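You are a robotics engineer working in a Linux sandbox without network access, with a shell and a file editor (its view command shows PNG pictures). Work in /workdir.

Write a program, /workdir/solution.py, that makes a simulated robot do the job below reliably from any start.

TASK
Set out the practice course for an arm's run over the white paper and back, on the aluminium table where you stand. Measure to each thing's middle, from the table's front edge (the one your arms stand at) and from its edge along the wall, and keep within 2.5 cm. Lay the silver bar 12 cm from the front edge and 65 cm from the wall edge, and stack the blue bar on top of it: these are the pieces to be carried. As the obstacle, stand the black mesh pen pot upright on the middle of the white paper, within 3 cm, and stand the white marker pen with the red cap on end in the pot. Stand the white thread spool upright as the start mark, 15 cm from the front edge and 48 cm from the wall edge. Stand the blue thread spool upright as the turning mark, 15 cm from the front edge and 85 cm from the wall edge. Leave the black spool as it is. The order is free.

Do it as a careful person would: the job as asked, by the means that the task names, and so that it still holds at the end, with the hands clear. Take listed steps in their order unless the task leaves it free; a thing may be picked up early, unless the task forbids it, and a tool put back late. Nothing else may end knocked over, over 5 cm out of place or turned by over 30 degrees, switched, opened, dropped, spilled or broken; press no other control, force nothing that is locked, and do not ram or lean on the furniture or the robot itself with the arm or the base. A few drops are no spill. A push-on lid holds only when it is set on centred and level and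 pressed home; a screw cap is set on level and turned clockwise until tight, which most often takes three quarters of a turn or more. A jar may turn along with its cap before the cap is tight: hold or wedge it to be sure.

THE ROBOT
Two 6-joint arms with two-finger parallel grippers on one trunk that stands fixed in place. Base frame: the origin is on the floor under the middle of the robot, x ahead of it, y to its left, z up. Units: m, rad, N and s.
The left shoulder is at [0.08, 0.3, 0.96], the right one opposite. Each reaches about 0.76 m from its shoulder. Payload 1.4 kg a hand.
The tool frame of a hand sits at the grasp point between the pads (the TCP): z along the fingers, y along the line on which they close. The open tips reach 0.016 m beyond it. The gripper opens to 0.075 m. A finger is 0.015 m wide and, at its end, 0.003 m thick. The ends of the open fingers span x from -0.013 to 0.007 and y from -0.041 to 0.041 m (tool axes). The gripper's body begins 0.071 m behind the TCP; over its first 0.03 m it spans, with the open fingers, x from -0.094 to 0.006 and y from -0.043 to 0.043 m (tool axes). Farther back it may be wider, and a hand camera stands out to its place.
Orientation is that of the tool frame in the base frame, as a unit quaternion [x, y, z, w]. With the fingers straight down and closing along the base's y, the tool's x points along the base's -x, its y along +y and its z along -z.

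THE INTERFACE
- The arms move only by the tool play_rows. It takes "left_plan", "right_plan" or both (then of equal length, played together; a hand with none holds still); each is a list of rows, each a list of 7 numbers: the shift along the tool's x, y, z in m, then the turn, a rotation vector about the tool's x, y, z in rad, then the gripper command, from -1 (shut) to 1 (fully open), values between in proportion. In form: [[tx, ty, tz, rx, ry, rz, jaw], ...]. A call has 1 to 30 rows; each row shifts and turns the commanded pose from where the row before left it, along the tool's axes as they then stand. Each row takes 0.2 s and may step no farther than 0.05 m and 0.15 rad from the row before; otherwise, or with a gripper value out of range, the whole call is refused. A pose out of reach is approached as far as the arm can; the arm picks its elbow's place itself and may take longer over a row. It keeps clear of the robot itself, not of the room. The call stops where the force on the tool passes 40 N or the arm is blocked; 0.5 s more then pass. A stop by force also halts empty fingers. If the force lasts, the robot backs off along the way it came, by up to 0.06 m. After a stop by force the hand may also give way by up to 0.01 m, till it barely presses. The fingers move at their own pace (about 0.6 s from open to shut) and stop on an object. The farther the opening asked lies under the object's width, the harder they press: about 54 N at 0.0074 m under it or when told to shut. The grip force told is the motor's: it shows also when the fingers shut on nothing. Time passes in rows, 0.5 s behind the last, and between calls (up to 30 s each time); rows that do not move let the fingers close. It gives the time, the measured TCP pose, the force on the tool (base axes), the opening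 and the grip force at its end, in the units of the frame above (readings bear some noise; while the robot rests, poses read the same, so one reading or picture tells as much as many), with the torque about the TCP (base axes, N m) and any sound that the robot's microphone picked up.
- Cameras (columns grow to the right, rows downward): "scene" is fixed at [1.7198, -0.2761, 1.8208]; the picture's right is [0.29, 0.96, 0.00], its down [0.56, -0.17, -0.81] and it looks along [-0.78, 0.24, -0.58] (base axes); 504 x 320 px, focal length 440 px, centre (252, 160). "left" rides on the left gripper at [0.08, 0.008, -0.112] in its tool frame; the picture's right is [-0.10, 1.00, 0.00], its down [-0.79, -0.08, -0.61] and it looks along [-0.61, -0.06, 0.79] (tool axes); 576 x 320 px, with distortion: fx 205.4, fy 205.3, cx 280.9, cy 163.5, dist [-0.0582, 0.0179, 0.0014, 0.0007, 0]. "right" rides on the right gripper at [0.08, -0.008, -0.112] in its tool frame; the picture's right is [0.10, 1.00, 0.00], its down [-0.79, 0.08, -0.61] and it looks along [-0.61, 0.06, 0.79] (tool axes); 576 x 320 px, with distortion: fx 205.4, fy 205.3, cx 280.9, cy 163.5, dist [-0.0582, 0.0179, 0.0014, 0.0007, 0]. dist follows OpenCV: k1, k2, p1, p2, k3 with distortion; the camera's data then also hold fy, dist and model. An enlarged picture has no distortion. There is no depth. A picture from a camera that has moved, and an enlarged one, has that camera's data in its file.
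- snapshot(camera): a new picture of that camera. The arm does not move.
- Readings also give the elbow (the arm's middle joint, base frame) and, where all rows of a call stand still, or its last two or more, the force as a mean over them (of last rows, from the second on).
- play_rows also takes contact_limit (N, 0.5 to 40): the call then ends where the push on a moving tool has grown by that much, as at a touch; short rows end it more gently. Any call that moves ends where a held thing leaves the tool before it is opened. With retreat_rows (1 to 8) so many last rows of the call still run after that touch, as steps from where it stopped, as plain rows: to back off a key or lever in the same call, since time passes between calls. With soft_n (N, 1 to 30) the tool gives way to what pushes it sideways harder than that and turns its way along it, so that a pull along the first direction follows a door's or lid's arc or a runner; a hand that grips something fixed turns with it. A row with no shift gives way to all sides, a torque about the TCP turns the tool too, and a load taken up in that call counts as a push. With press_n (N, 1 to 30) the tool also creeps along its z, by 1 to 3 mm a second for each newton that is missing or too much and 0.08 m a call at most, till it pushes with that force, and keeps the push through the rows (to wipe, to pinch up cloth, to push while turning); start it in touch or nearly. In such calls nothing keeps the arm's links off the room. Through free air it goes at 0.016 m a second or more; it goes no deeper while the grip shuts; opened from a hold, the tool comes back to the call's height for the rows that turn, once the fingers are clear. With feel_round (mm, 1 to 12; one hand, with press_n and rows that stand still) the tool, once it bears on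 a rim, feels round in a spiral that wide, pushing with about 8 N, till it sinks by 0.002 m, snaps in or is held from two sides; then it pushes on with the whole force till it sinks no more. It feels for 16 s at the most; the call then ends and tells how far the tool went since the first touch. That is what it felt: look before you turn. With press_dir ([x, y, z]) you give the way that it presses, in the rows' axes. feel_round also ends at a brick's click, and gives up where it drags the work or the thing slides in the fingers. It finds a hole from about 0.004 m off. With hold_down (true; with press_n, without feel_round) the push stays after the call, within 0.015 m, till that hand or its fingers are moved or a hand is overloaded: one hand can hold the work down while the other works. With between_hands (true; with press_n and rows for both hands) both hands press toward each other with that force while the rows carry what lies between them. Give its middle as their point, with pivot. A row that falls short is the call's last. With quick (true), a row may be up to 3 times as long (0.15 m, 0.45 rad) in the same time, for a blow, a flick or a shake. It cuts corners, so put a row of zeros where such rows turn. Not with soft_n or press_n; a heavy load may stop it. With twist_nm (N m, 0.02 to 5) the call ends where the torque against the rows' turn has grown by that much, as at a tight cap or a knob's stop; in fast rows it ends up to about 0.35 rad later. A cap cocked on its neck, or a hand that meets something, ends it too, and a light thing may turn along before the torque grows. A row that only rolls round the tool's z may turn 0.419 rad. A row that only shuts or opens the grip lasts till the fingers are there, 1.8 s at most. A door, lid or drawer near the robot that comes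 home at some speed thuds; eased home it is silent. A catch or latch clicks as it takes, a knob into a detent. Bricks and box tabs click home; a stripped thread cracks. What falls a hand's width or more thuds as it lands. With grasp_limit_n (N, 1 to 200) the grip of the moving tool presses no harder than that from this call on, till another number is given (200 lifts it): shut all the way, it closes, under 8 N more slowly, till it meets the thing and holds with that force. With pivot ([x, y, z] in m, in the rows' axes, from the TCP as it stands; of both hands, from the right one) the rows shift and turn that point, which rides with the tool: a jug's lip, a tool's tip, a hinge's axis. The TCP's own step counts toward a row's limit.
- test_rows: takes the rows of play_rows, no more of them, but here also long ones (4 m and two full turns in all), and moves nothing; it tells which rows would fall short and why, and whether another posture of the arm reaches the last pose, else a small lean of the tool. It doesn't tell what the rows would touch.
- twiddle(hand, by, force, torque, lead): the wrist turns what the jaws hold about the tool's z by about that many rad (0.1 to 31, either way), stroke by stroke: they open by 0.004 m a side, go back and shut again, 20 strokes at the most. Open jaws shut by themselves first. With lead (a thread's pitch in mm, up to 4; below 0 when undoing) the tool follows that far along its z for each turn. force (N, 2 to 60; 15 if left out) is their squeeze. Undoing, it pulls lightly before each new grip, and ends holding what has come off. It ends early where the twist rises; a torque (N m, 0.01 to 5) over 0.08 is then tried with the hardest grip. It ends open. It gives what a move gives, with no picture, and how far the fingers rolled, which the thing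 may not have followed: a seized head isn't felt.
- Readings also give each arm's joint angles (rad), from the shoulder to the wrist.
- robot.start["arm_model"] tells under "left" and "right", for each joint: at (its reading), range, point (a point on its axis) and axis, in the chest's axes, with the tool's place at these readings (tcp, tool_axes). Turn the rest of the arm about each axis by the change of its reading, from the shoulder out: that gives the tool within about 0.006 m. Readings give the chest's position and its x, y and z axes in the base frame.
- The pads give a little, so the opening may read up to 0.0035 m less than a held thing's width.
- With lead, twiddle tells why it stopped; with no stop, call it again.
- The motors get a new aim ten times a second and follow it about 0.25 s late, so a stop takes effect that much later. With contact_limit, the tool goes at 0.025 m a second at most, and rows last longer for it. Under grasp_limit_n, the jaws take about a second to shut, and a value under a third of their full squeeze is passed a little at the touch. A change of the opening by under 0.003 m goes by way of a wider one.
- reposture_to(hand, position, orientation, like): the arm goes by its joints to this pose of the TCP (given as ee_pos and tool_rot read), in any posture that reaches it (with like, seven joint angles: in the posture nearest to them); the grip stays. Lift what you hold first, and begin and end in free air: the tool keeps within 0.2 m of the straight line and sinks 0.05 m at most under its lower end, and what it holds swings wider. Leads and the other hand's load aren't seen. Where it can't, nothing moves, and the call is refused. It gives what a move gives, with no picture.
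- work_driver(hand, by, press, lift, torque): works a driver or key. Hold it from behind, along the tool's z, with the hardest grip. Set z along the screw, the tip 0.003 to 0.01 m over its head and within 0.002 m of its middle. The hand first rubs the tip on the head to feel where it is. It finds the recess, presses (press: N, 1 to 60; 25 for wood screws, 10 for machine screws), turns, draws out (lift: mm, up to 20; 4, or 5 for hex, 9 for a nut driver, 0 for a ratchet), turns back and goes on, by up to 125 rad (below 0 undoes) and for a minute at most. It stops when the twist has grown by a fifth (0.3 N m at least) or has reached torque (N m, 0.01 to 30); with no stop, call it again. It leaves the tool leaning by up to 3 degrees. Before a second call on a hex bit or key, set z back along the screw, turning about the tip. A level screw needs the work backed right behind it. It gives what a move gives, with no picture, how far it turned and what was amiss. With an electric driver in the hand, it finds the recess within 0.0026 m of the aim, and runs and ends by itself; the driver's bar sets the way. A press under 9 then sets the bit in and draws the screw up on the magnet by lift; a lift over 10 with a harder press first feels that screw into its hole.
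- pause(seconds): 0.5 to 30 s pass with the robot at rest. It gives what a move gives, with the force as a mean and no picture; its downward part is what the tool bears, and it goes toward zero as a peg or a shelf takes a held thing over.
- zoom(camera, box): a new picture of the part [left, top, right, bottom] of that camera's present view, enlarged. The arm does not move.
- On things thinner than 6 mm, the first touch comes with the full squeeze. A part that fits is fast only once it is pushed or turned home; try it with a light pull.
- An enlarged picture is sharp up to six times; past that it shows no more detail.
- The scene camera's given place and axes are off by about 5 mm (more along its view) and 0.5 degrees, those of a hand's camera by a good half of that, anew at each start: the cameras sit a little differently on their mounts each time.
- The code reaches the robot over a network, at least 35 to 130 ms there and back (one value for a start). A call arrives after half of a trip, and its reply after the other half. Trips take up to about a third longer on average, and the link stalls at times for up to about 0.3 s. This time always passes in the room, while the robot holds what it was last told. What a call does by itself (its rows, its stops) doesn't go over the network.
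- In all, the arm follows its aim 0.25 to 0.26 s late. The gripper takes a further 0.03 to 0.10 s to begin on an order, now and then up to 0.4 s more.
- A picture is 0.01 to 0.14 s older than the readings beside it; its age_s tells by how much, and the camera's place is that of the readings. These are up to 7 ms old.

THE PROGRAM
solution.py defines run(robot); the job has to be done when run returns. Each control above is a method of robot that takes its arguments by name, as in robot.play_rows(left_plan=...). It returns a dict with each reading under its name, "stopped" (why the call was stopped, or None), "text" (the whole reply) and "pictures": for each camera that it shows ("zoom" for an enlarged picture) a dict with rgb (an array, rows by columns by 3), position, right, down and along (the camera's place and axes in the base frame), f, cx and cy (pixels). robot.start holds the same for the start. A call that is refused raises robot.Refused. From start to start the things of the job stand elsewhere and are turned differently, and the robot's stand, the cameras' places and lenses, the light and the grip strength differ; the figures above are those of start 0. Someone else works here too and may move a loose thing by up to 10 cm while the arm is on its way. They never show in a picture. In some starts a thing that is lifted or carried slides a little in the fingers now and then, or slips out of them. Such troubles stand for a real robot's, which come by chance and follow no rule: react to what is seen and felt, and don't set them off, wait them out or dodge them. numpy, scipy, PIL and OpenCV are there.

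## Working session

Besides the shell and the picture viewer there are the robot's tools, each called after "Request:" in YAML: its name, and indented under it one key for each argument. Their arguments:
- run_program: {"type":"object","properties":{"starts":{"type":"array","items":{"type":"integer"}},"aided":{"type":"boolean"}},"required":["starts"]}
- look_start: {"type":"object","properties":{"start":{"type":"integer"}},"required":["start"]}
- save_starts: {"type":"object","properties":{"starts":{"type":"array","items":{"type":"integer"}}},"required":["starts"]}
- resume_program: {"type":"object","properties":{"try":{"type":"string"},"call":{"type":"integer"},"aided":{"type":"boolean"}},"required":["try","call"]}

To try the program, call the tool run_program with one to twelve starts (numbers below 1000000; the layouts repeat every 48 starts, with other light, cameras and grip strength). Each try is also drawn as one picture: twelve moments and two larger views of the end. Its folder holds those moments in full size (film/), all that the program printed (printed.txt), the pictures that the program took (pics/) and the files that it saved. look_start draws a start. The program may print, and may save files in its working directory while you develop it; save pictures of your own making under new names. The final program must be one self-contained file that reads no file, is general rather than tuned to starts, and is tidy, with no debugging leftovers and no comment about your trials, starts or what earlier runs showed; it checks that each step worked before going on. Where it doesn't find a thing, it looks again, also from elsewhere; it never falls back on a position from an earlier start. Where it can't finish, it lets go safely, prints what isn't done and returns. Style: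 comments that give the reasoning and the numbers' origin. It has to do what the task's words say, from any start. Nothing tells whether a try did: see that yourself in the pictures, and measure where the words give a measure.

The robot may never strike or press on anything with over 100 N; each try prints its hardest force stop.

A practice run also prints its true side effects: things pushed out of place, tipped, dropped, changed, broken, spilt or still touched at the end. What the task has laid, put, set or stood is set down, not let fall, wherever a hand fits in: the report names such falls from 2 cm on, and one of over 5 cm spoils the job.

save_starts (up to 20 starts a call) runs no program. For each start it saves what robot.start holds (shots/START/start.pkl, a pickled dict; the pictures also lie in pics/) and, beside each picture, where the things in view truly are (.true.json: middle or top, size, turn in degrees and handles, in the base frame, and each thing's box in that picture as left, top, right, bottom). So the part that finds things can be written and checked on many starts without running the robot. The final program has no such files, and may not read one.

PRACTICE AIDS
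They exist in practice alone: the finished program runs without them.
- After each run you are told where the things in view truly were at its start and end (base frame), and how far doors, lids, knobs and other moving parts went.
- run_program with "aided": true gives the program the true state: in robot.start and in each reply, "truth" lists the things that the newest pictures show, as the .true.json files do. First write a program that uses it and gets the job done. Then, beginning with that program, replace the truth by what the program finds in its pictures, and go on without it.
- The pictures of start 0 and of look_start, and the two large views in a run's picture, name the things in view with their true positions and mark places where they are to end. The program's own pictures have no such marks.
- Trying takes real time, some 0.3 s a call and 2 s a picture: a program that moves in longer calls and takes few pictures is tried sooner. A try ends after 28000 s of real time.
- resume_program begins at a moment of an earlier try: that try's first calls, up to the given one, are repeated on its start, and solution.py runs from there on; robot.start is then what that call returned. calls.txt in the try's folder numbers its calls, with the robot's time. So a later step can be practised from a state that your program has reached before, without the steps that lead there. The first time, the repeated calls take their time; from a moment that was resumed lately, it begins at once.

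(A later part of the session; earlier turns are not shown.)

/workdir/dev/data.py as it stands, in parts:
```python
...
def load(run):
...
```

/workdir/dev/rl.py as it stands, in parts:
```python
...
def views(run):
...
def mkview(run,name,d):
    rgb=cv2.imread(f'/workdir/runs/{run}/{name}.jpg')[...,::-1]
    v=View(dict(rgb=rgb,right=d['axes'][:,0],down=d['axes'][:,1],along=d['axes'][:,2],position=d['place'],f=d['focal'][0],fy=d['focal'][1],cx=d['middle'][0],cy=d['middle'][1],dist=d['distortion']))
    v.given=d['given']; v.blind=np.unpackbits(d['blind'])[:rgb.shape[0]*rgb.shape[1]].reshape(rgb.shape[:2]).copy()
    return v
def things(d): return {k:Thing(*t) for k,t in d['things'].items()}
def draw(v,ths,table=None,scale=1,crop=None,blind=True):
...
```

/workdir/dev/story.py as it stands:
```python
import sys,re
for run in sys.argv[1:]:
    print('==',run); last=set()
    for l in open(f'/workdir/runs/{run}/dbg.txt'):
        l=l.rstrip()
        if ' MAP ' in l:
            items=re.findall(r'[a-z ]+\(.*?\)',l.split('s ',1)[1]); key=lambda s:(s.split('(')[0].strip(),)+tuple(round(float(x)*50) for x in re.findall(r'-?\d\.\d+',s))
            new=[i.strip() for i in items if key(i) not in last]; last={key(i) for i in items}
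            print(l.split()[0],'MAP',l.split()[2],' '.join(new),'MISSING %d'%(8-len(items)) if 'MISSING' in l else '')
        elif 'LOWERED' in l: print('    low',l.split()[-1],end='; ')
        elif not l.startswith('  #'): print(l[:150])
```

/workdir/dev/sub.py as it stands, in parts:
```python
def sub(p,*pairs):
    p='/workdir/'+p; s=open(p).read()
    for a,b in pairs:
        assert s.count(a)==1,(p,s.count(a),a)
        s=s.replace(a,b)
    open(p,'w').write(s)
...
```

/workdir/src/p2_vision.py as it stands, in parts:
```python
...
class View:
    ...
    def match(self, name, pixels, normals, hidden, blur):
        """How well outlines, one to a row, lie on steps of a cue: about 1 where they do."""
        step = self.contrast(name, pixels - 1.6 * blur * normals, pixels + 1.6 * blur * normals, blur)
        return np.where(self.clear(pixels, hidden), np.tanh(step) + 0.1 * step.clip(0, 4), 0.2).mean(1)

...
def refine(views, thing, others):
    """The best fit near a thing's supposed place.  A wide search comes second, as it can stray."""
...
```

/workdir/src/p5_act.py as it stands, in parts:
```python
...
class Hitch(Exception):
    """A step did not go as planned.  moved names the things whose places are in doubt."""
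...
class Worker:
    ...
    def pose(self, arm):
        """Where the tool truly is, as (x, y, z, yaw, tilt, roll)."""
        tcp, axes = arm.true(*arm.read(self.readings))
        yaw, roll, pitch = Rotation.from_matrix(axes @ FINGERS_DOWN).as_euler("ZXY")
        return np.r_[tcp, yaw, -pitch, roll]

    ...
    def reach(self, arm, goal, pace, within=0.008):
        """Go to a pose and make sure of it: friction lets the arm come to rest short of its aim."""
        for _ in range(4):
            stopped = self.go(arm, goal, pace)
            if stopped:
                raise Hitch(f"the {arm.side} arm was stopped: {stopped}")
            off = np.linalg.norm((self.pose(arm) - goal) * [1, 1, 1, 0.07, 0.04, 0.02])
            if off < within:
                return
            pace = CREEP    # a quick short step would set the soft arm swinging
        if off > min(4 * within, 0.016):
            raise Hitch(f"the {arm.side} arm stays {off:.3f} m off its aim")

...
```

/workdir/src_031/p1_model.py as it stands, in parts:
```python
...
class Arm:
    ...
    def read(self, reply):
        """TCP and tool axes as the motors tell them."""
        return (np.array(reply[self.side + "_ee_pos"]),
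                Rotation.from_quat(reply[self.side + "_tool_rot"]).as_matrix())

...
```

```bash
cd /workdir; python3 dev/story.py 031_start444 031_start447 031_start452 | cut -c1-240
```

```text
== 031_start444
#35 MAP 19s paper(0.360,0.645) black s(0.288,0.253) blue sp(0.146,1.041) blue ba(0.299,0.406,121) marker(0.049,0.659,-150) white s(0.101,0.774) pot(0.286,0.870) silver (0.357,0.653,-178) 
#35 MOVE 0s left marker(0.049,0.659,-150) -> marker(0.120,0.360,22) tilt 5/5 way 1 h3
    low -0.1; #84 MAP 0s marker(0.121,0.358,23) pot(0.286,0.869) 
#84 MOVE 0s left silver (0.357,0.653,-178) -> silver (0.120,0.650,-0) tilt 40/40 way 1 h3
    low -3.6; #131 MAP 0s silver (0.121,0.650,-179) 
#131 MOVE 1s left blue ba(0.299,0.408,122) -> blue ba(0.150,0.540,0) tilt 40/40 way 1 h3
    low -3.5; #180 MAP 0s blue ba(0.155,0.541,-178) 
#180 MOVE 0s left blue ba(0.155,0.541,-178) -> blue ba(0.121,0.650,-179,top) tilt 15/15 way 2 h7
Looking again: the fingers closed to 0.000 m on the blue bar
#212 MAP 0s blue ba(0.133,0.510,-152) 
#212 MOVE 0s left blue ba(0.133,0.510,-152) -> blue ba(0.121,0.650,-179,top) tilt 10/10 way 2 h7
    low -1.4; #260 MAP 1s blue ba(0.121,0.653,-175,top) 
#260 MOVE 1s left white s(0.101,0.775) -> white s(0.150,0.480) tilt 15/15 way 3 h10
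    low -1.4; #305 MAP 0s white s(0.148,0.479) 
#305 MOVE 1s left pot(0.286,0.869) -> pot(0.359,0.645) tilt 50/50 way 1 h3
    low -4.4; #359 MAP 0s paper(0.356,0.653) pot(0.354,0.653) 
#359 MOVE 1s right blue sp(0.146,1.040) -> blue sp(0.150,0.850) tilt 25/25 way 1 h3
    low -0.6; #402 MAP 1s blue sp(0.148,0.851) 
#402 MOVE 1s left marker(0.121,0.358,23) -> marker(0.355,0.653,lean0) tilt 15/95 way 2 h25
    low -3.5; #468 MAP 1s blue sp(0.148,0.850) marker(0.374,0.657,-10,lean23) 
The course is set out.
== 031_start447
#34 MAP 79s black s(0.291,0.252) blue sp(0.166,1.067) blue ba(0.236,0.443,25) white s(0.141,0.799) pot(0.344,0.991) paper(0.362,0.646) marker(0.078,0.477,49) silver (0.356,0.640,-178) 
#34 MOVE 1s left marker(0.078,0.477,49) -> marker(0.090,0.360,45) tilt 30/30 way 1 h3
    low -1.5; #115 MAP 3s marker(0.096,0.363,45) 
#115 MOVE 0s left silver (0.356,0.640,-178) -> silver (0.120,0.650,0) tilt 53/53 way 1 h3
    low -1.6; #200 MAP 4s paper(0.353,0.657) silver (0.121,0.654,-180) 
#200 MOVE 0s left blue ba(0.236,0.443,25) -> blue ba(0.121,0.654,-180,top) tilt 25/25 way 3 h7
    low -3.6; #286 MAP 4s blue ba(0.122,0.656,-1,top) 
#286 MOVE 1s left white s(0.142,0.799) -> white s(0.150,0.480) tilt 25/25 way 2 h10
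    low -3.7; #370 MAP 3s white s(0.153,0.480) 
#370 MOVE 3s right pot(0.344,0.991) -> pot(0.120,0.810) tilt 50/50 way 1 h3
    low 1.4; #454 MAP 4s pot(0.117,0.799) 
#454 MOVE 2s left pot(0.117,0.799) -> pot(0.357,0.652) tilt 55/55 way 1 h3
    low -0.0; #536 MAP 3s paper(0.356,0.650) pot(0.367,0.648) 
#536 MOVE 0s right blue sp(0.166,1.067) -> blue sp(0.150,0.850) tilt 25/25 way 1 h3
    low 1.1; #615 MAP 3s blue sp(0.149,0.849) 
#615 MOVE 1s left marker(0.096,0.363,45) -> marker(0.367,0.648,lean0) tilt 10/90 way 2 h25
    low 3.6; #720 MAP 3s paper(0.358,0.651) marker(0.392,0.657,10,lean11) 
The course is set out.
== 031_start452
#33 MAP 19s paper(0.359,0.645) black s(0.289,0.250) blue sp(0.156,0.917) blue ba(0.307,0.339,-4) marker(0.144,0.409,140) white s(0.084,0.775) pot(0.267,0.984) silver (0.350,0.637,-178) 
#33 MOVE 0s left marker(0.144,0.409,140) -> marker(0.090,0.360,45) tilt 5/5 way 1 h3
    low -1.9; #83 MAP 0s marker(0.096,0.362,45) 
#83 MOVE 0s left silver (0.351,0.637,-178) -> silver (0.120,0.650,0) tilt 53/53 way 1 h3
    low 0.7; #134 MAP 0s silver (0.123,0.654,-180) 
#134 MOVE 1s left blue ba(0.307,0.339,-3) -> blue ba(0.090,0.510,0) tilt 53/53 way 1 h3
    low 0.3; #182 MAP 0s blue ba(0.084,0.513,-1) 
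#182 MOVE 0s left blue ba(0.084,0.513,-1) -> blue ba(0.123,0.654,-180,top) tilt 25/25 way 2 h7
Looking again: the blue bar slipped out
#239 MAP 13s blue ba(0.138,0.629,-3) 
#239 MOVE 2s left blue ba(0.138,0.629,-3) -> blue ba(0.090,0.540,0) tilt 35/35 way 2 h5
    low -2.6; Looking again: no longer where it was: silver bar
#315 MAP 28s blue ba(0.138,0.654,21) silver (0.139,0.717,-128) 
#315 MOVE 1s right white s(0.084,0.776) -> white s(0.150,0.480) tilt 65/65 way 2 h5
    low 11.3; #361 MAP 0s white s(0.150,0.478) 
#361 MOVE 1s right blue ba(0.138,0.654,21) -> blue ba(0.090,1.020,-22) tilt 40/40 way 4 h5
    low 2.1; #412 MAP 0s black s(0.289,0.251) blue ba(0.091,1.017,-23) 
#412 MOVE 0s right silver (0.140,0.716,-130) -> silver (0.120,0.650,0) tilt 35/35 way 1 h3
    low -1.2; #461 MAP 0s black s(0.289,0.250) silver (0.119,0.648,-179) 
#461 MOVE 1s right blue ba(0.091,1.017,-23) -> blue ba(0.119,0.648,-179,top) tilt 40/40 way 3 h13
    low 2.2; #510 MAP 0s black s(0.289,0.251) blue ba(0.118,0.643,-0,top) 
#510 MOVE 1s right pot(0.267,0.983) -> pot(0.359,0.645) tilt 72/77 way 2 h3
    low 8.1; #556 MAP 0s paper(0.356,0.653) black s(0.289,0.250) pot(0.365,0.645) 
#556 MOVE 1s right blue sp(0.156,0.917) -> blue sp(0.150,0.850) tilt 25/25 way 1 h3
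    low -0.5; #600 MAP 0s black s(0.289,0.251) blue sp(0.151,0.850) 
#600 MOVE 0s left marker(0.096,0.362,45) -> marker(0.366,0.645,lean0) tilt 10/90 way 3 h25
    low 2.0; #696 MAP 3s black s(0.289,0.250) marker(0.381,0.657,0,lean23) 
The course is set out.
```

```bash
cd /workdir; sed -n '/^#180 MOVE/,/^#260 MAP/p' runs/031_start444/dbg.txt | cut -c1-180 | grep -v "t15 r0 err.*w75" | head -60; ls runs/031_start444/v2[01]* runs/031_start444/v1[89]*
```

```text
#180 MOVE 0s left blue ba(0.155,0.541,-178) -> blue ba(0.121,0.650,-179,top) tilt 15/15 way 2 h7
  #181 l go [0.393 0.295 1.034] y9 t15 r0 err(ahead,side,up)[-1.2 -1.4  1.7] [ 0.4  0.3 -0. ] F[-2.5 -0.1 -2.5] w74.7 g0  
  #182 l go [0.452 0.257 0.946] y2 t15 r0 err(ahead,side,up)[2.4 1.  5.1] [-0.1  0.7  0.1] F[-1.4  0.5  0.1] w74.7 g0  
  #189 aim corr [-0.   1.2  0. ] -2.2
  #190 l go [0.458 0.258 0.901] y0 t15 r0 err(ahead,side,up)[-1.  -0.5 -2.1] [-0.4 -0.5 -0.1] F[-6.8  0.8 -1.3] w74.7 g0  
  #191 l go [0.462 0.258 0.871] y0 t15 r0 err(ahead,side,up)[-4.  -0.3 16.4] [-0.2 -0.1  0.2] F[ 0.3 -0.4 10.7] w74.7 g0  
  #192 l go [0.462 0.258 0.871] y0 t15 r0 err(ahead,side,up)[-3.3 -0.  14.9] [0.1 0.1 0.6] F[-3.  -0.8 16.7] w74.6 g0  
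  #193 l go [0.462 0.258 0.871] y0 t15 r0 err(ahead,side,up)[-2.9  0.1 13.5] [0.2 0.3 0.9] F[-7.2 -1.4 23.5] w74.6 g0  
  #194 l go [0.462 0.258 0.871] y0 t15 r0 err(ahead,side,up)[-3.   0.6  9.4] [ 0.2 -0.1  0.9] F[-10.8  -3.6  27.1] w74.6 g0  
  #195 l fingers 0.000 -> w0.0 grip 41.0 z0.8621 F[-1.1  0.  15.1]
  #196 PEEK lowered off(ahead,side,up) [-44.8  14.5   8.8] {'yaw': -168.0, 'tilt': 90, 'foot_top_z': [0.85, 0.875]}
  #197 l fingers 0.028 -> w28.1 grip 0.1 z0.8634 F[-3.  -1.1 13.6]
  #198 l fingers 0.075 -> w74.5 grip 0.1 z0.8665 F[-1.5 -6.5 16. ]
  #199 l go [0.497 0.225 0.895] y-3 t25 r-6 err(ahead,side,up)[ -5.1   0.  -25.7] [ 0.3 -3.2 -0.4] F[ 2.4 -5.4  5.7] w74.6 g0  
  #200 l go [0.497 0.225 0.895] y-3 t25 r-6 err(ahead,side,up)[-12.5  22.7 -24.9] [ 2.4 -3.9  4.6] F[ 3.6 -0.3 -0.7] w75.1 g0  
  #201 l go [0.497 0.225 0.895] y-3 t25 r-6 err(ahead,side,up)[-4.3  5.1 -2.8] [ 0.4 -1.   1. ] F[ 3.2 -0.5 -1.9] w75.1 g0  
  #202 l go [0.497 0.225 0.895] y-3 t25 r-6 err(ahead,side,up)[-1.5 -0.3  1.2] [-0.1 -0.2  0.1] F[-0.1  1.  -1.8] w75.1 g0  
  #203 l go [0.478 0.227 0.94 ] y-3 t21 r-6 err(ahead,side,up)[ 1.5 -1.5 -1.3] [-0.1  0.4 -0.4] F[-0.2  0.2 -2.7] w75.1 g0  
Looking again: the fingers closed to 0.000 m on the blue bar
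  #204 l go [0.503 0.239 1.03 ] y12 t21 r-6 err(ahead,side,up)[-0.5 -1.3  9.9] [-0.9  1.2 -0.9] F[-8.6  0.4 -4.3] w75.1 g0  
  #205 l go [0.503 0.239 1.03 ] y12 t21 r-6 err(ahead,side,up)[0.7 0.  3.4] [0.5 0.3 0. ] F[ 2.9 -0.9  3.4] w75.1 g0  
#212 MAP 0s paper(0.358,0.645) black s(0.289,0.253) blue sp(0.146,1.040) blue ba(0.133,0.510,-152) marker(0.121,0.358,23) white s(0.100,0.775) pot(0.286,0.869) silver (0.121,0.650,
#212 MOVE 0s left blue ba(0.133,0.510,-152) -> blue ba(0.121,0.650,-179,top) tilt 10/10 way 2 h7
  #213 l go [0.378 0.319 1.034] y30 t14 r1 err(ahead,side,up)[-2.5  1.9  0.3] [ 0.  -0.3 -0.3] F[-3.7  0.1 -3.1] w75.1 g0  
  #214 l go [0.434 0.285 0.946] y28 t10 r0 err(ahead,side,up)[-1.2  1.2  2.3] [0.  0.5 0.2] F[-3.9 -0.4 -1.1] w75.1 g0  
  #221 aim corr [-0.1  0.1  0. ] 0.1
  #222 l go [0.437 0.287 0.901] y28 t10 r0 err(ahead,side,up)[ 2.8 -3.6  3. ] [ 0.   0.5 -0.3] F[ 0.8 -0.1  1. ] w75.1 g0  
  #223 l go [0.437 0.287 0.901] y28 t10 r0 err(ahead,side,up)[-2.1  0.  -3.1] [ 0.2 -0.4  0.2] F[2.3 0.4 0.8] w75.1 g0  
  #224 l go [0.44  0.288 0.871] y28 t10 r0 err(ahead,side,up)[ 2.2 -0.1  2.4] [-0.1  0.3  0.1] F[ 0.2 -1.2  2.2] w75.1 g0  
  #225 l go [0.44  0.288 0.871] y28 t10 r0 err(ahead,side,up)[-0.7  1.1 -1.3] [ 0.  -0.3 -0.1] F[ 2.3 -0.1  1.6] w75.1 g0  
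  #226 l fingers 0.000 -> w24.7 grip 58.0 z0.8695 F[ 0.8 -0.6  2.2]
  #227 PEEK gripped off(ahead,side,up) [ 2.  -1.2  1. ] {'yaw': -58.0, 'tilt': 90, 'foot_top_z': [0.85, 0.875]}
  #228 l go [0.445 0.288 0.899] y28 t14 r0 err(ahead,side,up)[ -6.6   3.1 -14.1] [-0.4 -2.3  0.9] F[ 1.1  0.7 -3.5] w24.7 g58  
  #229 l go [0.445 0.288 0.899] y28 t14 r0 err(ahead,side,up)[ 0.8  0.6 -0.2] [ 0.2 -0.2  0. ] F[ 0.1  0.1 -4. ] w24.7 g58  
  #230 l go [0.435 0.199 0.94 ] y11 t14 r0 err(ahead,side,up)[ 2.  -0.2  6.7] [ 0.5  1.  -0. ] F[ 0.4  0.4 -2.6] w24.7 g58  
  #231 l go [0.431 0.147 0.931] y1 t15 r0 err(ahead,side,up)[-0.4  0.6  2.7] [-0.1  0.6  0.2] F[-2.9  1.7 -1.8] w24.7 g58  
  #232 l go [0.43  0.147 0.924] y1 t14 r0 err(ahead,side,up)[ 0.4  0.2 -0.4] [-0.3  0.1  0.3] F[-4.4  1.7 -2.2] w24.7 g58  
  #239 PEEK above off(ahead,side,up) [ 2.5 -0.6  0.9] {'yaw': 11.0, 'tilt': 91, 'foot_top_z': [0.899, 0.932]}
  #240 l go [0.429 0.148 0.914] y1 t12 r0 err(ahead,side,up)[ 0.9 -1.4  3. ] [-0.4  0.6 -0.1] F[-0.4 -0.2 -1.1] w24.7 g59  
  #241 l go [0.428 0.148 0.907] y1 t11 r0 err(ahead,side,up)[-0.2 -0.  -1.5] [ 0.1 -0.  -0. ] F[-2.6  0.7 -1.2] w24.7 g58  
  #242 l go [0.427 0.149 0.895] y1 t10 r0 err(ahead,side,up)[-0.6 -0.2  0.7] [ 0.1 -0.   0.1] F[-1.5  0.7 -0.2] w24.7 g57  
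  #243 l go [0.426 0.149 0.886] y1 t9 r0 err(ahead,side,up)[ 0.8 -0.5  8.9] [ 0.3  1.1 -0.3] F[-2.9  0.9  3.2] w24.7 g58  
  #244 l go [0.427 0.148 0.899] y1 t10 r-0 err(ahead,side,up)[ 0.4 -0.3 -4.3] [-0.1 -0.6 -0.1] F[-2.6  0.1  1.3] w24.7 g58  
  #244 LOWERED -1.4
  #245 PEEK lowered off(ahead,side,up) [ 2.5 -0.2  1.6] {'yaw': 59.0, 'tilt': 90, 'foot_top_z': [0.875, 0.9]}
  #246 l fingers 0.053 -> w52.6 grip 0.0 z0.8929 F[-1.4 -0.9  0.4]
  #247 l fingers 0.075 -> w74.7 grip 0.1 z0.8929 F[-2.6  1.4  0.9]
  #248 l go [0.431 0.146 0.921] y1 t13 r-1 err(ahead,side,up)[ -1.3   1.  -10.3] [-0.3 -1.6  0.2] F[-1.5  0.8 -2.7] w74.7 g0  
  #249 l go [0.431 0.146 0.921] y1 t13 r-1 err(ahead,side,up)[0.6 0.2 1.7] [-0.2  0.3 -0. ] F[ 3.1 -1.4 -0.6] w74.7 g0  
  #250 l go [0.421 0.147 0.968] y1 t9 r-1 err(ahead,side,up)[0.4 0.6 8. ] [0.2 1.3 0.1] F[-8.2  3.7 -3.7] w74.7 g0  
  #251 l go [0.421 0.147 0.968] y1 t9 r-1 err(ahead,side,up)[ 0.6 -0.6  2.4] [ 0.3  0.6 -0.1] F[ 2.8 -0.9  3.1] w74.7 g0  
  #252 l go [0.402 0.189 1.027] y10 t10 r-1 err(ahead,side,up)[-0.6  0.5 -9. ] [-0.9 -1.9  0.2] F[-0.3 -0.7 -2.5] w74.7 g0  
  #253 l go [0.402 0.189 1.027] y10 t10 r-1 err(ahead,side,up)[ 0.8 -0.1 -0.9] [ 0.2 -0.3  0.5] F[ 0.9  1.  -0.9] w74.7 g0  
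  #254 l go [0.168 0.468 1.03 ] y57 t15 r0 err(ahead,side,up)[-6.5  0.3  0.9] [ 0.6  0.5 -1.1] F[ 0.3 -0.6  1. ] w74.7 g0  
#260 MAP 1s paper(0.358,0.645) black s(0.288,0.253) blue sp(0.146,1.040) blue ba(0.121,0.653,-175,top) silver (0.121,0.650,-179) marker(0.121,0.358,23) white s(0.101,0.775) pot(0.2
runs/031_start444/v180_scene.jpg
runs/031_start444/v183_left.jpg
runs/031_start444/v189_scene.jpg
runs/031_start444/v196_left.jpg
runs/031_start444/v212_scene.jpg
runs/031_start444/v215_left.jpg
```

View /workdir/runs/031_start444/film.png

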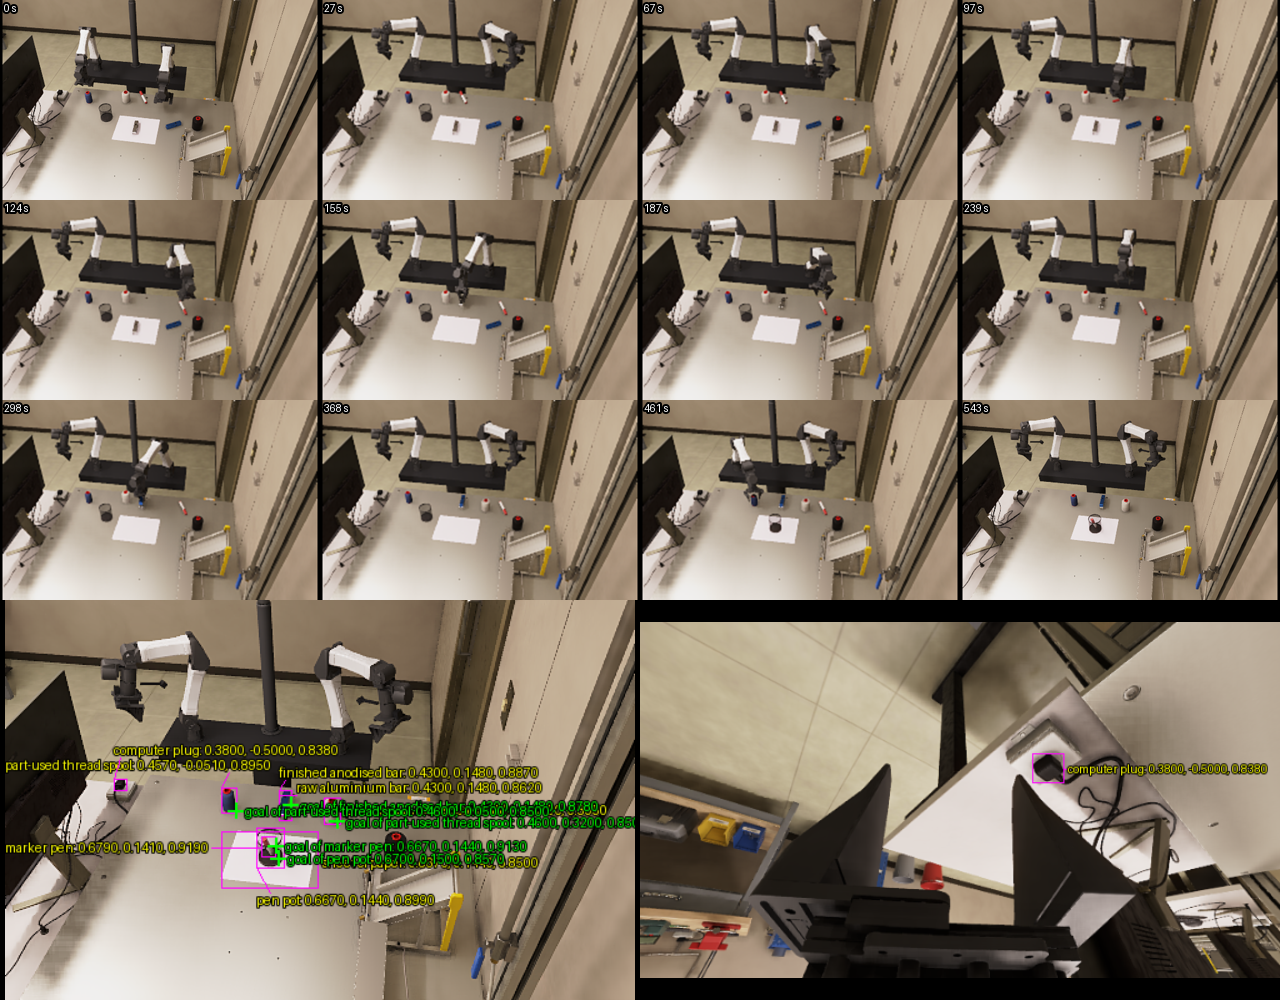

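```bash
cd /workdir; python3 - <<'EOF'
import pickle,cv2,numpy as np
L=pickle.load(open('runs/031_start444/log.pkl','rb')); last=None
for x in L:
    if 170<x[0]<215 and x[1] in('zoom','snapshot'):
        for t in x[3].get('truth',[]):
            if 'anodised' in t['name']: print(x[0],x[1],t['centre'],t.get('yaw'),t.get('tilt'))
a=cv2.imread('runs/031_start444/v183_left.jpg'); b=cv2.imread('runs/031_start444/v196_left.jpg')
cv2.imwrite('/tmp/v.png',np.hstack([a,b]))
EOF
```

```text
175 zoom [0.464, 0.257, 0.862] -89.0 0
176 zoom [0.464, 0.257, 0.862] -89.0 0
177 zoom [0.464, 0.257, 0.862] -89.0 0
178 zoom [0.464, 0.257, 0.862] -89.0 0
179 zoom [0.464, 0.257, 0.862] -89.0 0
180 zoom [0.464, 0.257, 0.862] -89.0 0
183 snapshot [0.464, 0.257, 0.862] -89.0 0
184 zoom [0.464, 0.257, 0.862] -89.0 0
185 zoom [0.464, 0.257, 0.862] -89.0 0
186 zoom [0.464, 0.257, 0.862] -89.0 0
187 zoom [0.464, 0.257, 0.862] -89.0 0
188 zoom [0.464, 0.257, 0.862] -89.0 0
189 zoom [0.464, 0.257, 0.862] -89.0 0
196 snapshot [0.449, 0.271, 0.862] -168.0 90
207 zoom [0.442, 0.288, 0.862] -119.0 90
208 zoom [0.442, 0.288, 0.862] -119.0 90
209 zoom [0.442, 0.288, 0.862] -119.0 90
210 zoom [0.442, 0.288, 0.862] -119.0 90
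211 zoom [0.442, 0.288, 0.862] -119.0 90
212 zoom [0.442, 0.288, 0.862] -119.0 90
```

View /tmp/v.png

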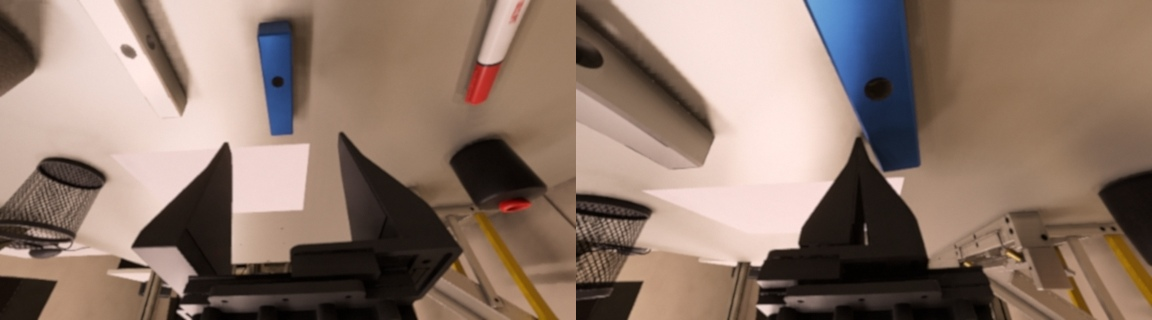

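```bash
cd /workdir; cat > dev/t45.py <<'EOF'
"""final approach before each grip"""
import re,glob,sys,numpy as np
G=re.compile(r'\s*#(\d+) (\w) go (\[.*?\] y\S+ t\S+).*? err\(ahead,side,up\)\[(.*?)\] \[(.*?)\] F\[(.*?)\]')
A=[];B=[]
for run in sorted(sum([glob.glob('runs/%s_*'%a) for a in sys.argv[1:]],[])):
    try: T=open(run+'/dbg.txt').read()
    except Exception: continue
    for blk in re.split(r'\n(?=#\d+ MOVE)',T)[1:]:
        if 'aim corr' not in blk: continue
        head=blk.split('\n')[0]; part=blk.split('aim corr')[1].split('\n')[1:]; seq=[]
        for l in part:
            m=G.match(l)
            if not m: break
            seq.append((m[3],np.array(m[4].split(),float),np.array(m[6].split(),float),m[1],'stopped' in l))
        goals=list(dict.fromkeys(s[0] for s in seq))
        fin=[s for s in seq if len(goals)>1 and s[0]==goals[1]]; pre=[s for s in seq if s[0]==goals[0]]
        A.append([np.linalg.norm(s[1]) for s in fin]+[0]*(4-len(fin))); B.append([s[1][2] for s in fin]+[0]*(4-len(fin)))
        bad='fingers closed' in blk or 'off its aim' in blk or any(s[4] for s in seq)
        if bad or not fin or np.linalg.norm(fin[0][1])>8 or len(fin)>1 and np.linalg.norm(fin[1][1])>6 or max(s[2][2] for s in fin)>8.5:
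            print(run[5:],head[:26].split('(')[0],'BAD' if bad else '','pre',np.linalg.norm(pre[-1][1]).round(1),'Fz',pre[-1][2][2],'|',' ; '.join(f"{s[1]} Fz{s[2][2]}" for s in fin))
print(len(A)); print(np.percentile(A,[50,90,99,99.8],axis=0).round(1)); print(np.percentile(B,[50,90,99,99.8],axis=0).round(1))
EOF
python3 dev/t45.py 022 023 024 025 026 030 031 | cut -c1-230
```

```text
022_start1 #88 MOVE 1s right pot BAD pre 1.3 Fz 1.7 | [-0.8  0.6  0.4] Fz1.0
022_start3 #32 MOVE 0s left silver   pre 9.6 Fz -2.7 | [ 1.5 -0.  13.6] Fz-0.2 ; [2.4 0.1 6.7] Fz1.0 ; [ 0.2  0.5 -2.1] Fz1.7
023_start103 #325 MOVE 0s right blue sp  pre 2.1 Fz 2.1 | [1.2 1.1 8.6] Fz3.0 ; [-0.5  1.1 -1.7] Fz1.6
023_start104 #204 MOVE 1s left blue ba BAD pre 2.6 Fz 1.7 | [ 0.4 -0.5 -1. ] Fz1.5
023_start108 #248 MOVE 1s left pot  pre 1.9 Fz -2.9 | [-1.2  0.7  9.2] Fz-1.0 ; [ 0.6 -0.8 -4.1] Fz0.0 ; [ 0.8 -0.5 -3.5] Fz-0.8 ; [-0.4 -0.2 -3.1] Fz-2.7
023_start109 #126 MOVE 0s left silver   pre 4.0 Fz 0.4 | [-1.3  0.7 11.7] Fz-0.1 ; [1.4 0.  3.5] Fz1.1 ; [ 1.4 -0.6  1.4] Fz1.1
023_start111 #171 MOVE 1s left white s  pre 2.1 Fz 1.5 | [ 1.7 -0.7  8.9] Fz1.9 ; [ 0.4 -0.5 -0.6] Fz1.4
023_start111 #539 MOVE 1s left marker  pre 1.9 Fz 0.2 | [ 0.6 -1.1 11. ] Fz1.4 ; [ 0.6 -0.9  0.7] Fz1.2
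023_start112 #175 MOVE 1s left white s  pre 3.1 Fz 2.7 | [ 0.6  0.7 14.1] Fz0.6 ; [-0.8  0.1 -1. ] Fz1.0
023_start112 #326 MOVE 0s left marker BAD pre 1.6 Fz 0.9 | [ 0.8 -0.7 -0.4] Fz1.6
024_start146 #119 MOVE 1s left pot  pre 7.0 Fz -1.6 | [ 0.4 -1.2 16.5] Fz-0.2 ; [0.2 0.6 1.1] Fz0.4
024_start156 #122 MOVE 1s left pot BAD pre 3.6 Fz -1.3 | [ 2.6 -0.7  1.9] Fz1.1 ; [ 0.1 -0.5 -4.5] Fz1.2 ; [-0.3 -0.7 -3.9] Fz-1.1 ; [-0.6 -0.3 -3.4] Fz-3.3
024_start159 #92 MOVE 0s right pot BAD pre 0.9 Fz 0.7 | [-0.8  0.7 -1.7] Fz-0.1
024_start163 #32 MOVE 0s left silver   pre 4.2 Fz -0.5 | [-3.9  2.4 10.6] Fz0.2 ; [ 1.1  0.4 -0.1] Fz-1.0
025_start192 #223 MOVE 1s left white s  pre 2.8 Fz -1.0 | [ 0.2 -0.1 11.8] Fz2.8 ; [-0.7 -0.2 -4.6] Fz-0.4 ; [-0.5  0.9 -3.7] Fz-0.9 ; [-0.9  0.5 -3.2] Fz-1.5
025_start195 #228 MOVE 1s left white s  pre 2.7 Fz -2.5 | [ 1.2 -0.5  2.7] Fz0.9 ; [-0.3 -0.6 -8.1] Fz-0.4 ; [-1.6  0.1 -4.9] Fz-1.0 ; [-0.8  0.2 -3.9] Fz-0.9
025_start198 #66 MOVE 0s left marker  pre 2.4 Fz -2.9 | [ 0.4  4.1 13.6] Fz1.6 ; [-1.2  0.7 -1.1] Fz0.8
025_start198 #234 MOVE 1s left white s  pre 3.8 Fz 0.2 | [2.3 0.2 8.8] Fz2.1 ; [ 0.3  0.2 -3.9] Fz2.9 ; [-0.8  0.1 -1.3] Fz-1.7
025_start202 #132 MOVE 0s left blue ba  pre 1.4 Fz -2.6 | [-0.3 -2.4 15.7] Fz-0.4 ; [4.5 0.1 5.2] Fz0.0 ; [ 0.5  0.3 -0.8] Fz1.7
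025_start202 #404 MOVE 0s left marker  pre 1.9 Fz -1.1 | [ 2.2  0.3 13.6] Fz1.4 ; [-0.1 -0.6  0.4] Fz0.1
025_start210 #79 MOVE 0s left silver   pre 8.1 Fz -2.3 | [ 1.9 -0.9 16.8] Fz-0.9 ; [1.2 0.2 2.5] Fz1.3 ; [ 0.   0.5 -0.1] Fz-0.4
025_start214 #126 MOVE 1s left blue ba  pre 4.3 Fz -3.2 | [ 1.  -2.4 10.6] Fz2.5 ; [ 0.2 -0.7  2.2] Fz1.1
025_start214 #314 MOVE 0s right blue sp  pre 2.1 Fz 2.3 | [1.8 1.1 8.5] Fz1.4 ; [-0.1  0.7 -0.3] Fz2.5
025_start221 #168 MOVE 0s left blue ba  pre 4.5 Fz -2.5 | [ 1.2  2.4 15.5] Fz2.0 ; [0.9 0.7 1.5] Fz1.7
026_start196 #220 MOVE 1s left white s  pre 1.9 Fz 1.1 | [-0.6 -0.4 16. ] Fz-0.3 ; [ 0.4 -0.3 -0.1] Fz0.5
026_start199 #128 MOVE 0s left blue ba  pre 3.4 Fz -0.9 | [-0.1  2.3 10.1] Fz0.3 ; [1.9 0.7 1. ] Fz0.3
026_start200 #270 MOVE 0s left blue ba BAD pre 1.1 Fz 0.8 | [-1.5  0.7  1.5] Fz1.2
026_start200 #551 MOVE 0s left marker  pre 3.9 Fz -2.1 | [ 0.1  4.4 15.1] Fz1.9 ; [ 0.5  1.  -0.4] Fz1.7
026_start204 #79 MOVE 0s left silver   pre 4.3 Fz -2.1 | [-1.2 -1.3  8.8] Fz-0.7 ; [ 3.3 -0.3  6.9] Fz1.7 ; [ 2.9  0.1 -2.8] Fz1.0 ; [ 0.2 -0.4 -2.4] Fz-0.1
026_start205 #174 MOVE 1s left white s  pre 3.1 Fz -0.6 | [ 1.  -1.6  9.9] Fz2.2 ; [-2.8 -0.7 -5.1] Fz-2.5 ; [-0.1 -0.1 -2.3] Fz-2.1
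026_start207 #146 MOVE 0s left blue ba  pre 3.0 Fz -0.3 | [ 2.  -1.3 11.5] Fz1.6 ; [-0.4 -0.2 -2.3] Fz1.0
026_start207 #206 MOVE 1s left white s  pre 0.6 Fz -2.1 | [ 1.6 -1.1 11. ] Fz1.5 ; [ 0.6 -0.9 -0.5] Fz0.0
026_start207 #299 MOVE 0s right pot BAD pre 1.7 Fz 0.2 | [-0.1  0.1  0.1] Fz1.3
026_start207 #364 MOVE 0s right pot BAD pre 1.8 Fz 0.1 | [-0.3  0.2 -0.3] Fz0.2
026_start211 #32 MOVE 0s left marker BAD pre 2.4 Fz 2.0 | [-0.3  0.   0.9] Fz-0.4
026_start213 #128 MOVE 1s left blue ba  pre 3.7 Fz -0.8 | [ 0.8  3.2 13.9] Fz1.9 ; [-0.  -0.2  0.3] Fz1.4
026_start215 #176 MOVE 0s left blue ba  pre 0.8 Fz -2.1 | [ 0.4 -2.3 15.2] Fz0.6 ; [-0.1 -2.1  4.1] Fz1.8 ; [-0.4  0.1 -1.9] Fz2.6
026_start218 #32 MOVE 0s left marker  pre 5.3 Fz -3.1 | [ 0.6 -2.3 14.3] Fz0.5 ; [ 0.1 -1.   2.1] Fz1.0
026_start218 #82 MOVE 0s left silver   pre 3.5 Fz -0.7 | [-2.8 -0.7 13. ] Fz0.3 ; [ 1.1 -0.2  2.1] Fz-0.3
026_start218 #183 MOVE 0s left white s  pre 0.7 Fz -4.1 | [ 1.1 -1.3 18.2] Fz1.7 ; [ 0.6 -0.2 -0. ] Fz2.5
026_start218 #281 MOVE 1s left pot  pre 3.2 Fz -1.2 | [-1.   0.3  8.3] Fz1.6 ; [-0.1 -0.1 -1.6] Fz1.4
030_start385 #248 MOVE 1s left white s  pre 2.6 Fz -1.8 | [0.5 0.3 8.2] Fz2.5 ; [0.3 0.1 0.1] Fz1.5
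030_start387 #171 MOVE 1s left white s  pre 1.0 Fz -2.2 | [ 0.7 -0.1 11.1] Fz1.8 ; [ 0.6  0.2 -2.5] Fz1.4 ; [-0.7  0.1 -3.6] Fz-2.0 ; [ 1.1 -1.3  1. ] Fz1.8
030_start389 #208 MOVE 2s left white s  pre 4.9 Fz -1.5 | [ 0.5 -0.2 14.6] Fz0.7 ; [ 0.7 -0.2  0.5] Fz1.3
030_start394 #145 MOVE 1s left blue ba  pre 4.5 Fz 0.4 | [-0.1 -1.3 10.7] Fz1.3 ; [-0.6 -0.5 -1.8] Fz-0.4
030_start394 #205 MOVE 1s left white s  pre 3.4 Fz -0.6 | [-1.9  0.6  7.7] Fz0.8 ; [-0.5 -0.1  6. ] Fz-0.7 ; [-0.2 -0.1 -1.1] Fz-1.7
030_start397 #278 MOVE 1s left white s  pre 1.7 Fz -0.9 | [ 1.   0.3 12.8] Fz1.1 ; [ 0.8 -0.2 -1.3] Fz1.8
030_start397 #449 MOVE 1s left marker  pre 2.2 Fz -1.2 | [ 2.5 -2.7 10.4] Fz0.4 ; [ 2.4 -1.7  4.8] Fz1.7 ; [-1.1  0.1 -2. ] Fz1.2
030_start400 #218 MOVE 1s left white s  pre 2.3 Fz -1.8 | [ 1.1  0.3 17.6] Fz1.1 ; [ 0.4 -0.1 -2.3] Fz1.3
030_start403 #151 MOVE 1s left blue ba  pre 2.8 Fz 1.2 | [-0.3 -0.2  9.3] Fz1.5 ; [-1.2  0.8 -4. ] Fz0.0 ; [-0.3 -0.  -2.1] Fz-0.3
030_start409 #312 MOVE 0s left marker  pre 1.6 Fz -1.1 | [ 2.  -1.1 10.8] Fz2.3 ; [-0.2  0.3 -1.4] Fz0.6
030_start412 #219 MOVE 1s left white s  pre 2.1 Fz -2.9 | [ 1.2  0.7 14.7] Fz1.1 ; [0.9 0.1 3.2] Fz0.4 ; [-1.2 -0.  -2.1] Fz-0.7
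030_start415 #32 MOVE 1s left marker BAD pre 3.3 Fz 1.7 | [-0.3 -0.6 -1.3] Fz2.2
031_start434 #35 MOVE 0s left marker  pre 1.5 Fz -2.1 | [-1.1  4.4 10.6] Fz0.9 ; [-0.1 -0.1 -0.1] Fz0.4
031_start434 #210 MOVE 1s left white s  pre 3.8 Fz -0.2 | [-0.2 -0.7 13.2] Fz0.6 ; [ 0.4 -0.1 -0.2] Fz0.3
031_start434 #333 MOVE 0s right blue sp  pre 1.6 Fz 1.8 | [ 1.8  0.2 11.5] Fz2.8 ; [-0.3  0.3 -1.7] Fz1.2
031_start438 #78 MOVE 0s left silver   pre 2.1 Fz -0.6 | [ 1.8 -0.1  4.6] Fz0.7 ; [ 3.4 -1.8  5.5] Fz1.6 ; [-0.5  0.  -2.9] Fz1.0 ; [-0.6  0.6 -3.3] Fz0.7
031_start439 #32 MOVE 1s left marker  pre 1.6 Fz -2.8 | [-2.7 -3.8 12.5] Fz1.2 ; [ 0.2  1.5 -1.3] Fz-0.3
031_start439 #82 MOVE 0s left silver   pre 7.5 Fz -2.2 | [-0.1 -1.  11.8] Fz0.3 ; [ 2.2 -2.4  4.9] Fz1.4 ; [ 0.   0.  -2.4] Fz-0.1
031_start439 #322 MOVE 1s left marker  pre 3.7 Fz -1.7 | [ 2.2  0.1 10.3] Fz2.2 ; [-1.  -0.2 -3.1] Fz-1.0 ; [ 0.7 -0.1 -2.2] Fz-0.4
031_start441 #265 MOVE 0s left marker  pre 2.0 Fz -0.9 | [ 1.1 -2.6  9.9] Fz1.3 ; [-1.   0.1 -0.1] Fz0.6
031_start443 #171 MOVE 1s left white s  pre 2.4 Fz 1.7 | [ 1.2 -0.3  9.3] Fz1.0 ; [-0.5 -0.8 -0.2] Fz1.8
031_start444 #180 MOVE 0s left blue ba BAD pre 2.4 Fz -1.3 | [-4.  -0.3 16.4] Fz10.7 ; [-3.3 -0.  14.9] Fz16.7 ; [-2.9  0.1 13.5] Fz23.5 ; [-3.   0.6  9.4] Fz27.1
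031_start447 #615 MOVE 1s left marker  pre 1.5 Fz -0.7 | [ 0.8 -0.   9.5] Fz1.4 ; [0.5 0.2 2.4] Fz1.1 ; [-0.5  0.9 -1. ] Fz-0.4
031_start449 #357 MOVE 1s left marker  pre 2.5 Fz -1.3 | [ 2.7 -2.   9. ] Fz2.6 ; [ 1.8 -0.7  3.3] Fz1.3 ; [-2.1  1.2 -0.6] Fz0.8
031_start450 #173 MOVE 1s left white s  pre 2.6 Fz 1.2 | [ 0.3  0.7 11.4] Fz1.8 ; [-0.1  0.7 -3.4] Fz-1.6 ; [ 0.   0.5 -3.1] Fz-1.4 ; [-0.8  0.7 -4.1] Fz-2.6
031_start450 #321 MOVE 0s left marker  pre 2.3 Fz -2.0 | [2.1 0.2 7.8] Fz1.4 ; [-0.4  0.4 -0.7] Fz0.4
031_start452 #33 MOVE 0s left marker  pre 2.4 Fz -1.1 | [-2.2 -2.2 10.1] Fz1.7 ; [ 0.  -0.1  3.1] Fz2.3 ; [-0.4  1.5 -1.8] Fz0.9
031_start452 #83 MOVE 0s left silver   pre 3.4 Fz 0.9 | [-1.6  2.8  8.5] Fz0.2 ; [ 0.9  0.5 -0.8] Fz0.3
031_start452 #239 MOVE 2s left blue ba  pre 1.3 Fz 0.6 | [ 0.4 -2.9 12.7] Fz2.2 ; [-0.7  0.4 -1.2] Fz1.2
533
[[ 2.2  0.   0.   0. ]
 [ 8.7  3.3  2.3  0. ]
 [16.   6.5  4.4  4.2]
 [17.6  8.1  7.5  5.8]]
[[ 0.6  0.   0.   0. ]
 [ 8.5  1.3  0.   0. ]
 [15.9  5.2  1.6  0.5]
 [17.5  6.9  3.1  1.7]]
```

```bash
cd /workdir; cat > dev/t46.py <<'EOF'
"""upward force readings when above the aim, outside of lowering"""
import re,glob,sys,numpy as np
G=re.compile(r'\s*#(\d+) (\w) go (\[.*?\] y\S+ t\S+).*? err\(ahead,side,up\)\[(.*?)\] \[(.*?)\] F\[(.*?)\]')
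A=[]
for run in sorted(sum([glob.glob('runs/%s_*'%a) for a in sys.argv[1:]],[])):
    try: Ls=open(run+'/dbg.txt').read().split('\n')
    except Exception: continue
    skip=set()
    for i,l in enumerate(Ls):
        if 'LOWERED' in l:
            j=i-1
            while G.match(Ls[j]): skip.add(j); j-=1
    for i,l in enumerate(Ls):
        m=G.match(l)
        if not m or i in skip: continue
        e=np.array(m[4].split(),float); F=np.array(m[6].split(),float)
        if e[2]>3:
            A.append(F[2])
            if F[2]>5.5: print(run[5:],l.strip()[:170])
print(len(A),np.percentile(A,[50,90,99,99.9]))
EOF
python3 dev/t46.py 020 021 022 023 024 025 026 030 031 | cut -c1-230
```

```text
030_start406 #330 r go [ 0.463 -0.105  0.935] y26 t19 r0 err(ahead,side,up)[ 2.  -1.4  4.9] [-0.1  0.6 -0.7] F[-2.3 -1.7  6.2] w42.6 g53
030_start406 #331 r go [ 0.463 -0.105  0.935] y26 t19 r0 err(ahead,side,up)[ 2.  -1.8  4.5] [-0.   0.6 -0.1] F[ 1.9 -0.7  8. ] w42.6 g53
031_start444 #191 l go [0.462 0.258 0.871] y0 t15 r0 err(ahead,side,up)[-4.  -0.3 16.4] [-0.2 -0.1  0.2] F[ 0.3 -0.4 10.7] w74.7 g0
031_start444 #192 l go [0.462 0.258 0.871] y0 t15 r0 err(ahead,side,up)[-3.3 -0.  14.9] [0.1 0.1 0.6] F[-3.  -0.8 16.7] w74.6 g0
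031_start444 #193 l go [0.462 0.258 0.871] y0 t15 r0 err(ahead,side,up)[-2.9  0.1 13.5] [0.2 0.3 0.9] F[-7.2 -1.4 23.5] w74.6 g0
031_start444 #194 l go [0.462 0.258 0.871] y0 t15 r0 err(ahead,side,up)[-3.   0.6  9.4] [ 0.2 -0.1  0.9] F[-10.8  -3.6  27.1] w74.6 g0
2743 [-0.3    2.3    3.9   12.248]
```

```bash
cd /workdir; python3 - <<'EOF'
import sys; sys.path.insert(0,'dev')
from sub import *
sub('src/p5_act.py',
('''            off = np.linalg.norm((self.pose(arm) - goal) * [1, 1, 1, 0.07, 0.04, 0.02])
''','''            error = self.pose(arm) - goal
            # Friction alone reads as up to 5 N upward.
            if error[2] > 0.008 and self.readings[arm.side + "_ft_force"][2] > 8:
                raise Hitch(f"the {arm.side} hand has come down on something")
            off = np.linalg.norm(error * [1, 1, 1, 0.07, 0.04, 0.02])
'''))
EOF
ls runs/031_start447/*scene* | head -30; python3 - <<'EOF'
exec(open('/workdir/dev/rl.py').read())
run='031_start447'
V=[v for v in views(run) if 'scene' in v[1]]
n,name,d,tr=V[2]; v=mkview(run,name,d); T=things(d)
cv2.imwrite('/tmp/v.png',draw(v,T.values())); print(name,v.rgb.shape)
for n,name,d,tr in V[1:8]:
    v=mkview(run,name,d); T=things(d)
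    print(name,{k:(round(f.support,2),round(f.visible,2)) for k,t in T.items() for f in [refine([v],t,[o for o in T.values() if o is not t])]})
EOF
```

```text
runs/031_start447/v034_scene.jpg
runs/031_start447/v045_scene.jpg
runs/031_start447/v061_scene.jpg
runs/031_start447/v085_scene.jpg
runs/031_start447/v115_scene.jpg
runs/031_start447/v127_scene.jpg
runs/031_start447/v147_scene.jpg
runs/031_start447/v170_scene.jpg
runs/031_start447/v200_scene.jpg
runs/031_start447/v213_scene.jpg
runs/031_start447/v232_scene.jpg
runs/031_start447/v256_scene.jpg
runs/031_start447/v286_scene.jpg
runs/031_start447/v298_scene.jpg
runs/031_start447/v317_scene.jpg
runs/031_start447/v340_scene.jpg
runs/031_start447/v370_scene.jpg
runs/031_start447/v382_scene.jpg
runs/031_start447/v400_scene.jpg
runs/031_start447/v424_scene.jpg
runs/031_start447/v454_scene.jpg
runs/031_start447/v465_scene.jpg
runs/031_start447/v483_scene.jpg
runs/031_start447/v506_scene.jpg
runs/031_start447/v536_scene.jpg
runs/031_start447/v547_scene.jpg
runs/031_start447/v563_scene.jpg
runs/031_start447/v585_scene.jpg
runs/031_start447/v615_scene.jpg
runs/031_start447/v626_scene.jpg
v061_scene (1045, 933, 3)
v045_scene {'black spool': (np.float64(0.74), 1.0), 'blue spool': (np.float64(0.94), 1.0), 'blue bar': (np.float64(0.85), 1.0), 'white spool': (np.float64(0.92), 1.0), 'pot': (np.float64(0.94), 1.0), 'paper': (np.float64(0.25), 1.0), 'marker': (np.float64(1.0), 0.36), 'silver bar': (np.float64(0.96), 1.0)}
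v061_scene {'black spool': (np.float64(0.77), 1.0), 'blue spool': (np.float64(0.94), 1.0), 'blue bar': (np.float64(0.76), 0.77), 'white spool': (np.float64(0.93), 1.0), 'pot': (np.float64(0.94), 1.0), 'paper': (np.float64(0.26), 1.0), 'marker': (np.float64(0.0), 0.0), 'silver bar': (np.float64(0.95), 1.0)}
v085_scene {'black spool': (np.float64(0.74), 1.0), 'blue spool': (np.float64(0.94), 1.0), 'blue bar': (np.float64(0.81), 1.0), 'white spool': (np.float64(0.88), 1.0), 'pot': (np.float64(0.94), 1.0), 'paper': (np.float64(0.25), 1.0), 'marker': (np.float64(0.73), 1.0), 'silver bar': (np.float64(0.96), 1.0)}
v115_scene {'black spool': (np.float64(0.77), 1.0), 'blue spool': (np.float64(0.94), 1.0), 'blue bar': (np.float64(0.88), 1.0), 'white spool': (np.float64(0.89), 1.0), 'pot': (np.float64(0.94), 1.0), 'paper': (np.float64(0.26), 1.0), 'marker': (np.float64(0.76), 1.0), 'silver bar': (np.float64(0.96), 1.0)}
v127_scene {'black spool': (np.float64(0.77), 1.0), 'paper': (np.float64(0.49), 0.71), 'blue spool': (np.float64(0.94), 1.0), 'blue bar': (np.float64(0.85), 1.0), 'marker': (np.float64(0.93), 1.0), 'white spool': (np.float64(0.9), 0.64), 'pot': (np.float64(0.99), 1.0), 'silver bar': (np.float64(0.8), 0.21)}
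v147_scene {'black spool': (np.float64(0.73), 1.0), 'paper': (np.float64(0.22), 1.0), 'blue spool': (np.float64(0.91), 1.0), 'blue bar': (np.float64(0.88), 1.0), 'marker': (np.float64(0.85), 1.0), 'white spool': (np.float64(0.9), 0.78), 'pot': (np.float64(0.99), 1.0), 'silver bar': (np.float64(0.0), 1.0)}
v170_scene {'black spool': (np.float64(0.74), 1.0), 'paper': (np.float64(0.2), 1.0), 'blue spool': (np.float64(0.94), 1.0), 'blue bar': (np.float64(0.75), 1.0), 'marker': (np.float64(0.86), 1.0), 'white spool': (np.float64(0.93), 1.0), 'pot': (np.float64(0.99), 1.0), 'silver bar': (np.float64(0.98), 1.0)}
```

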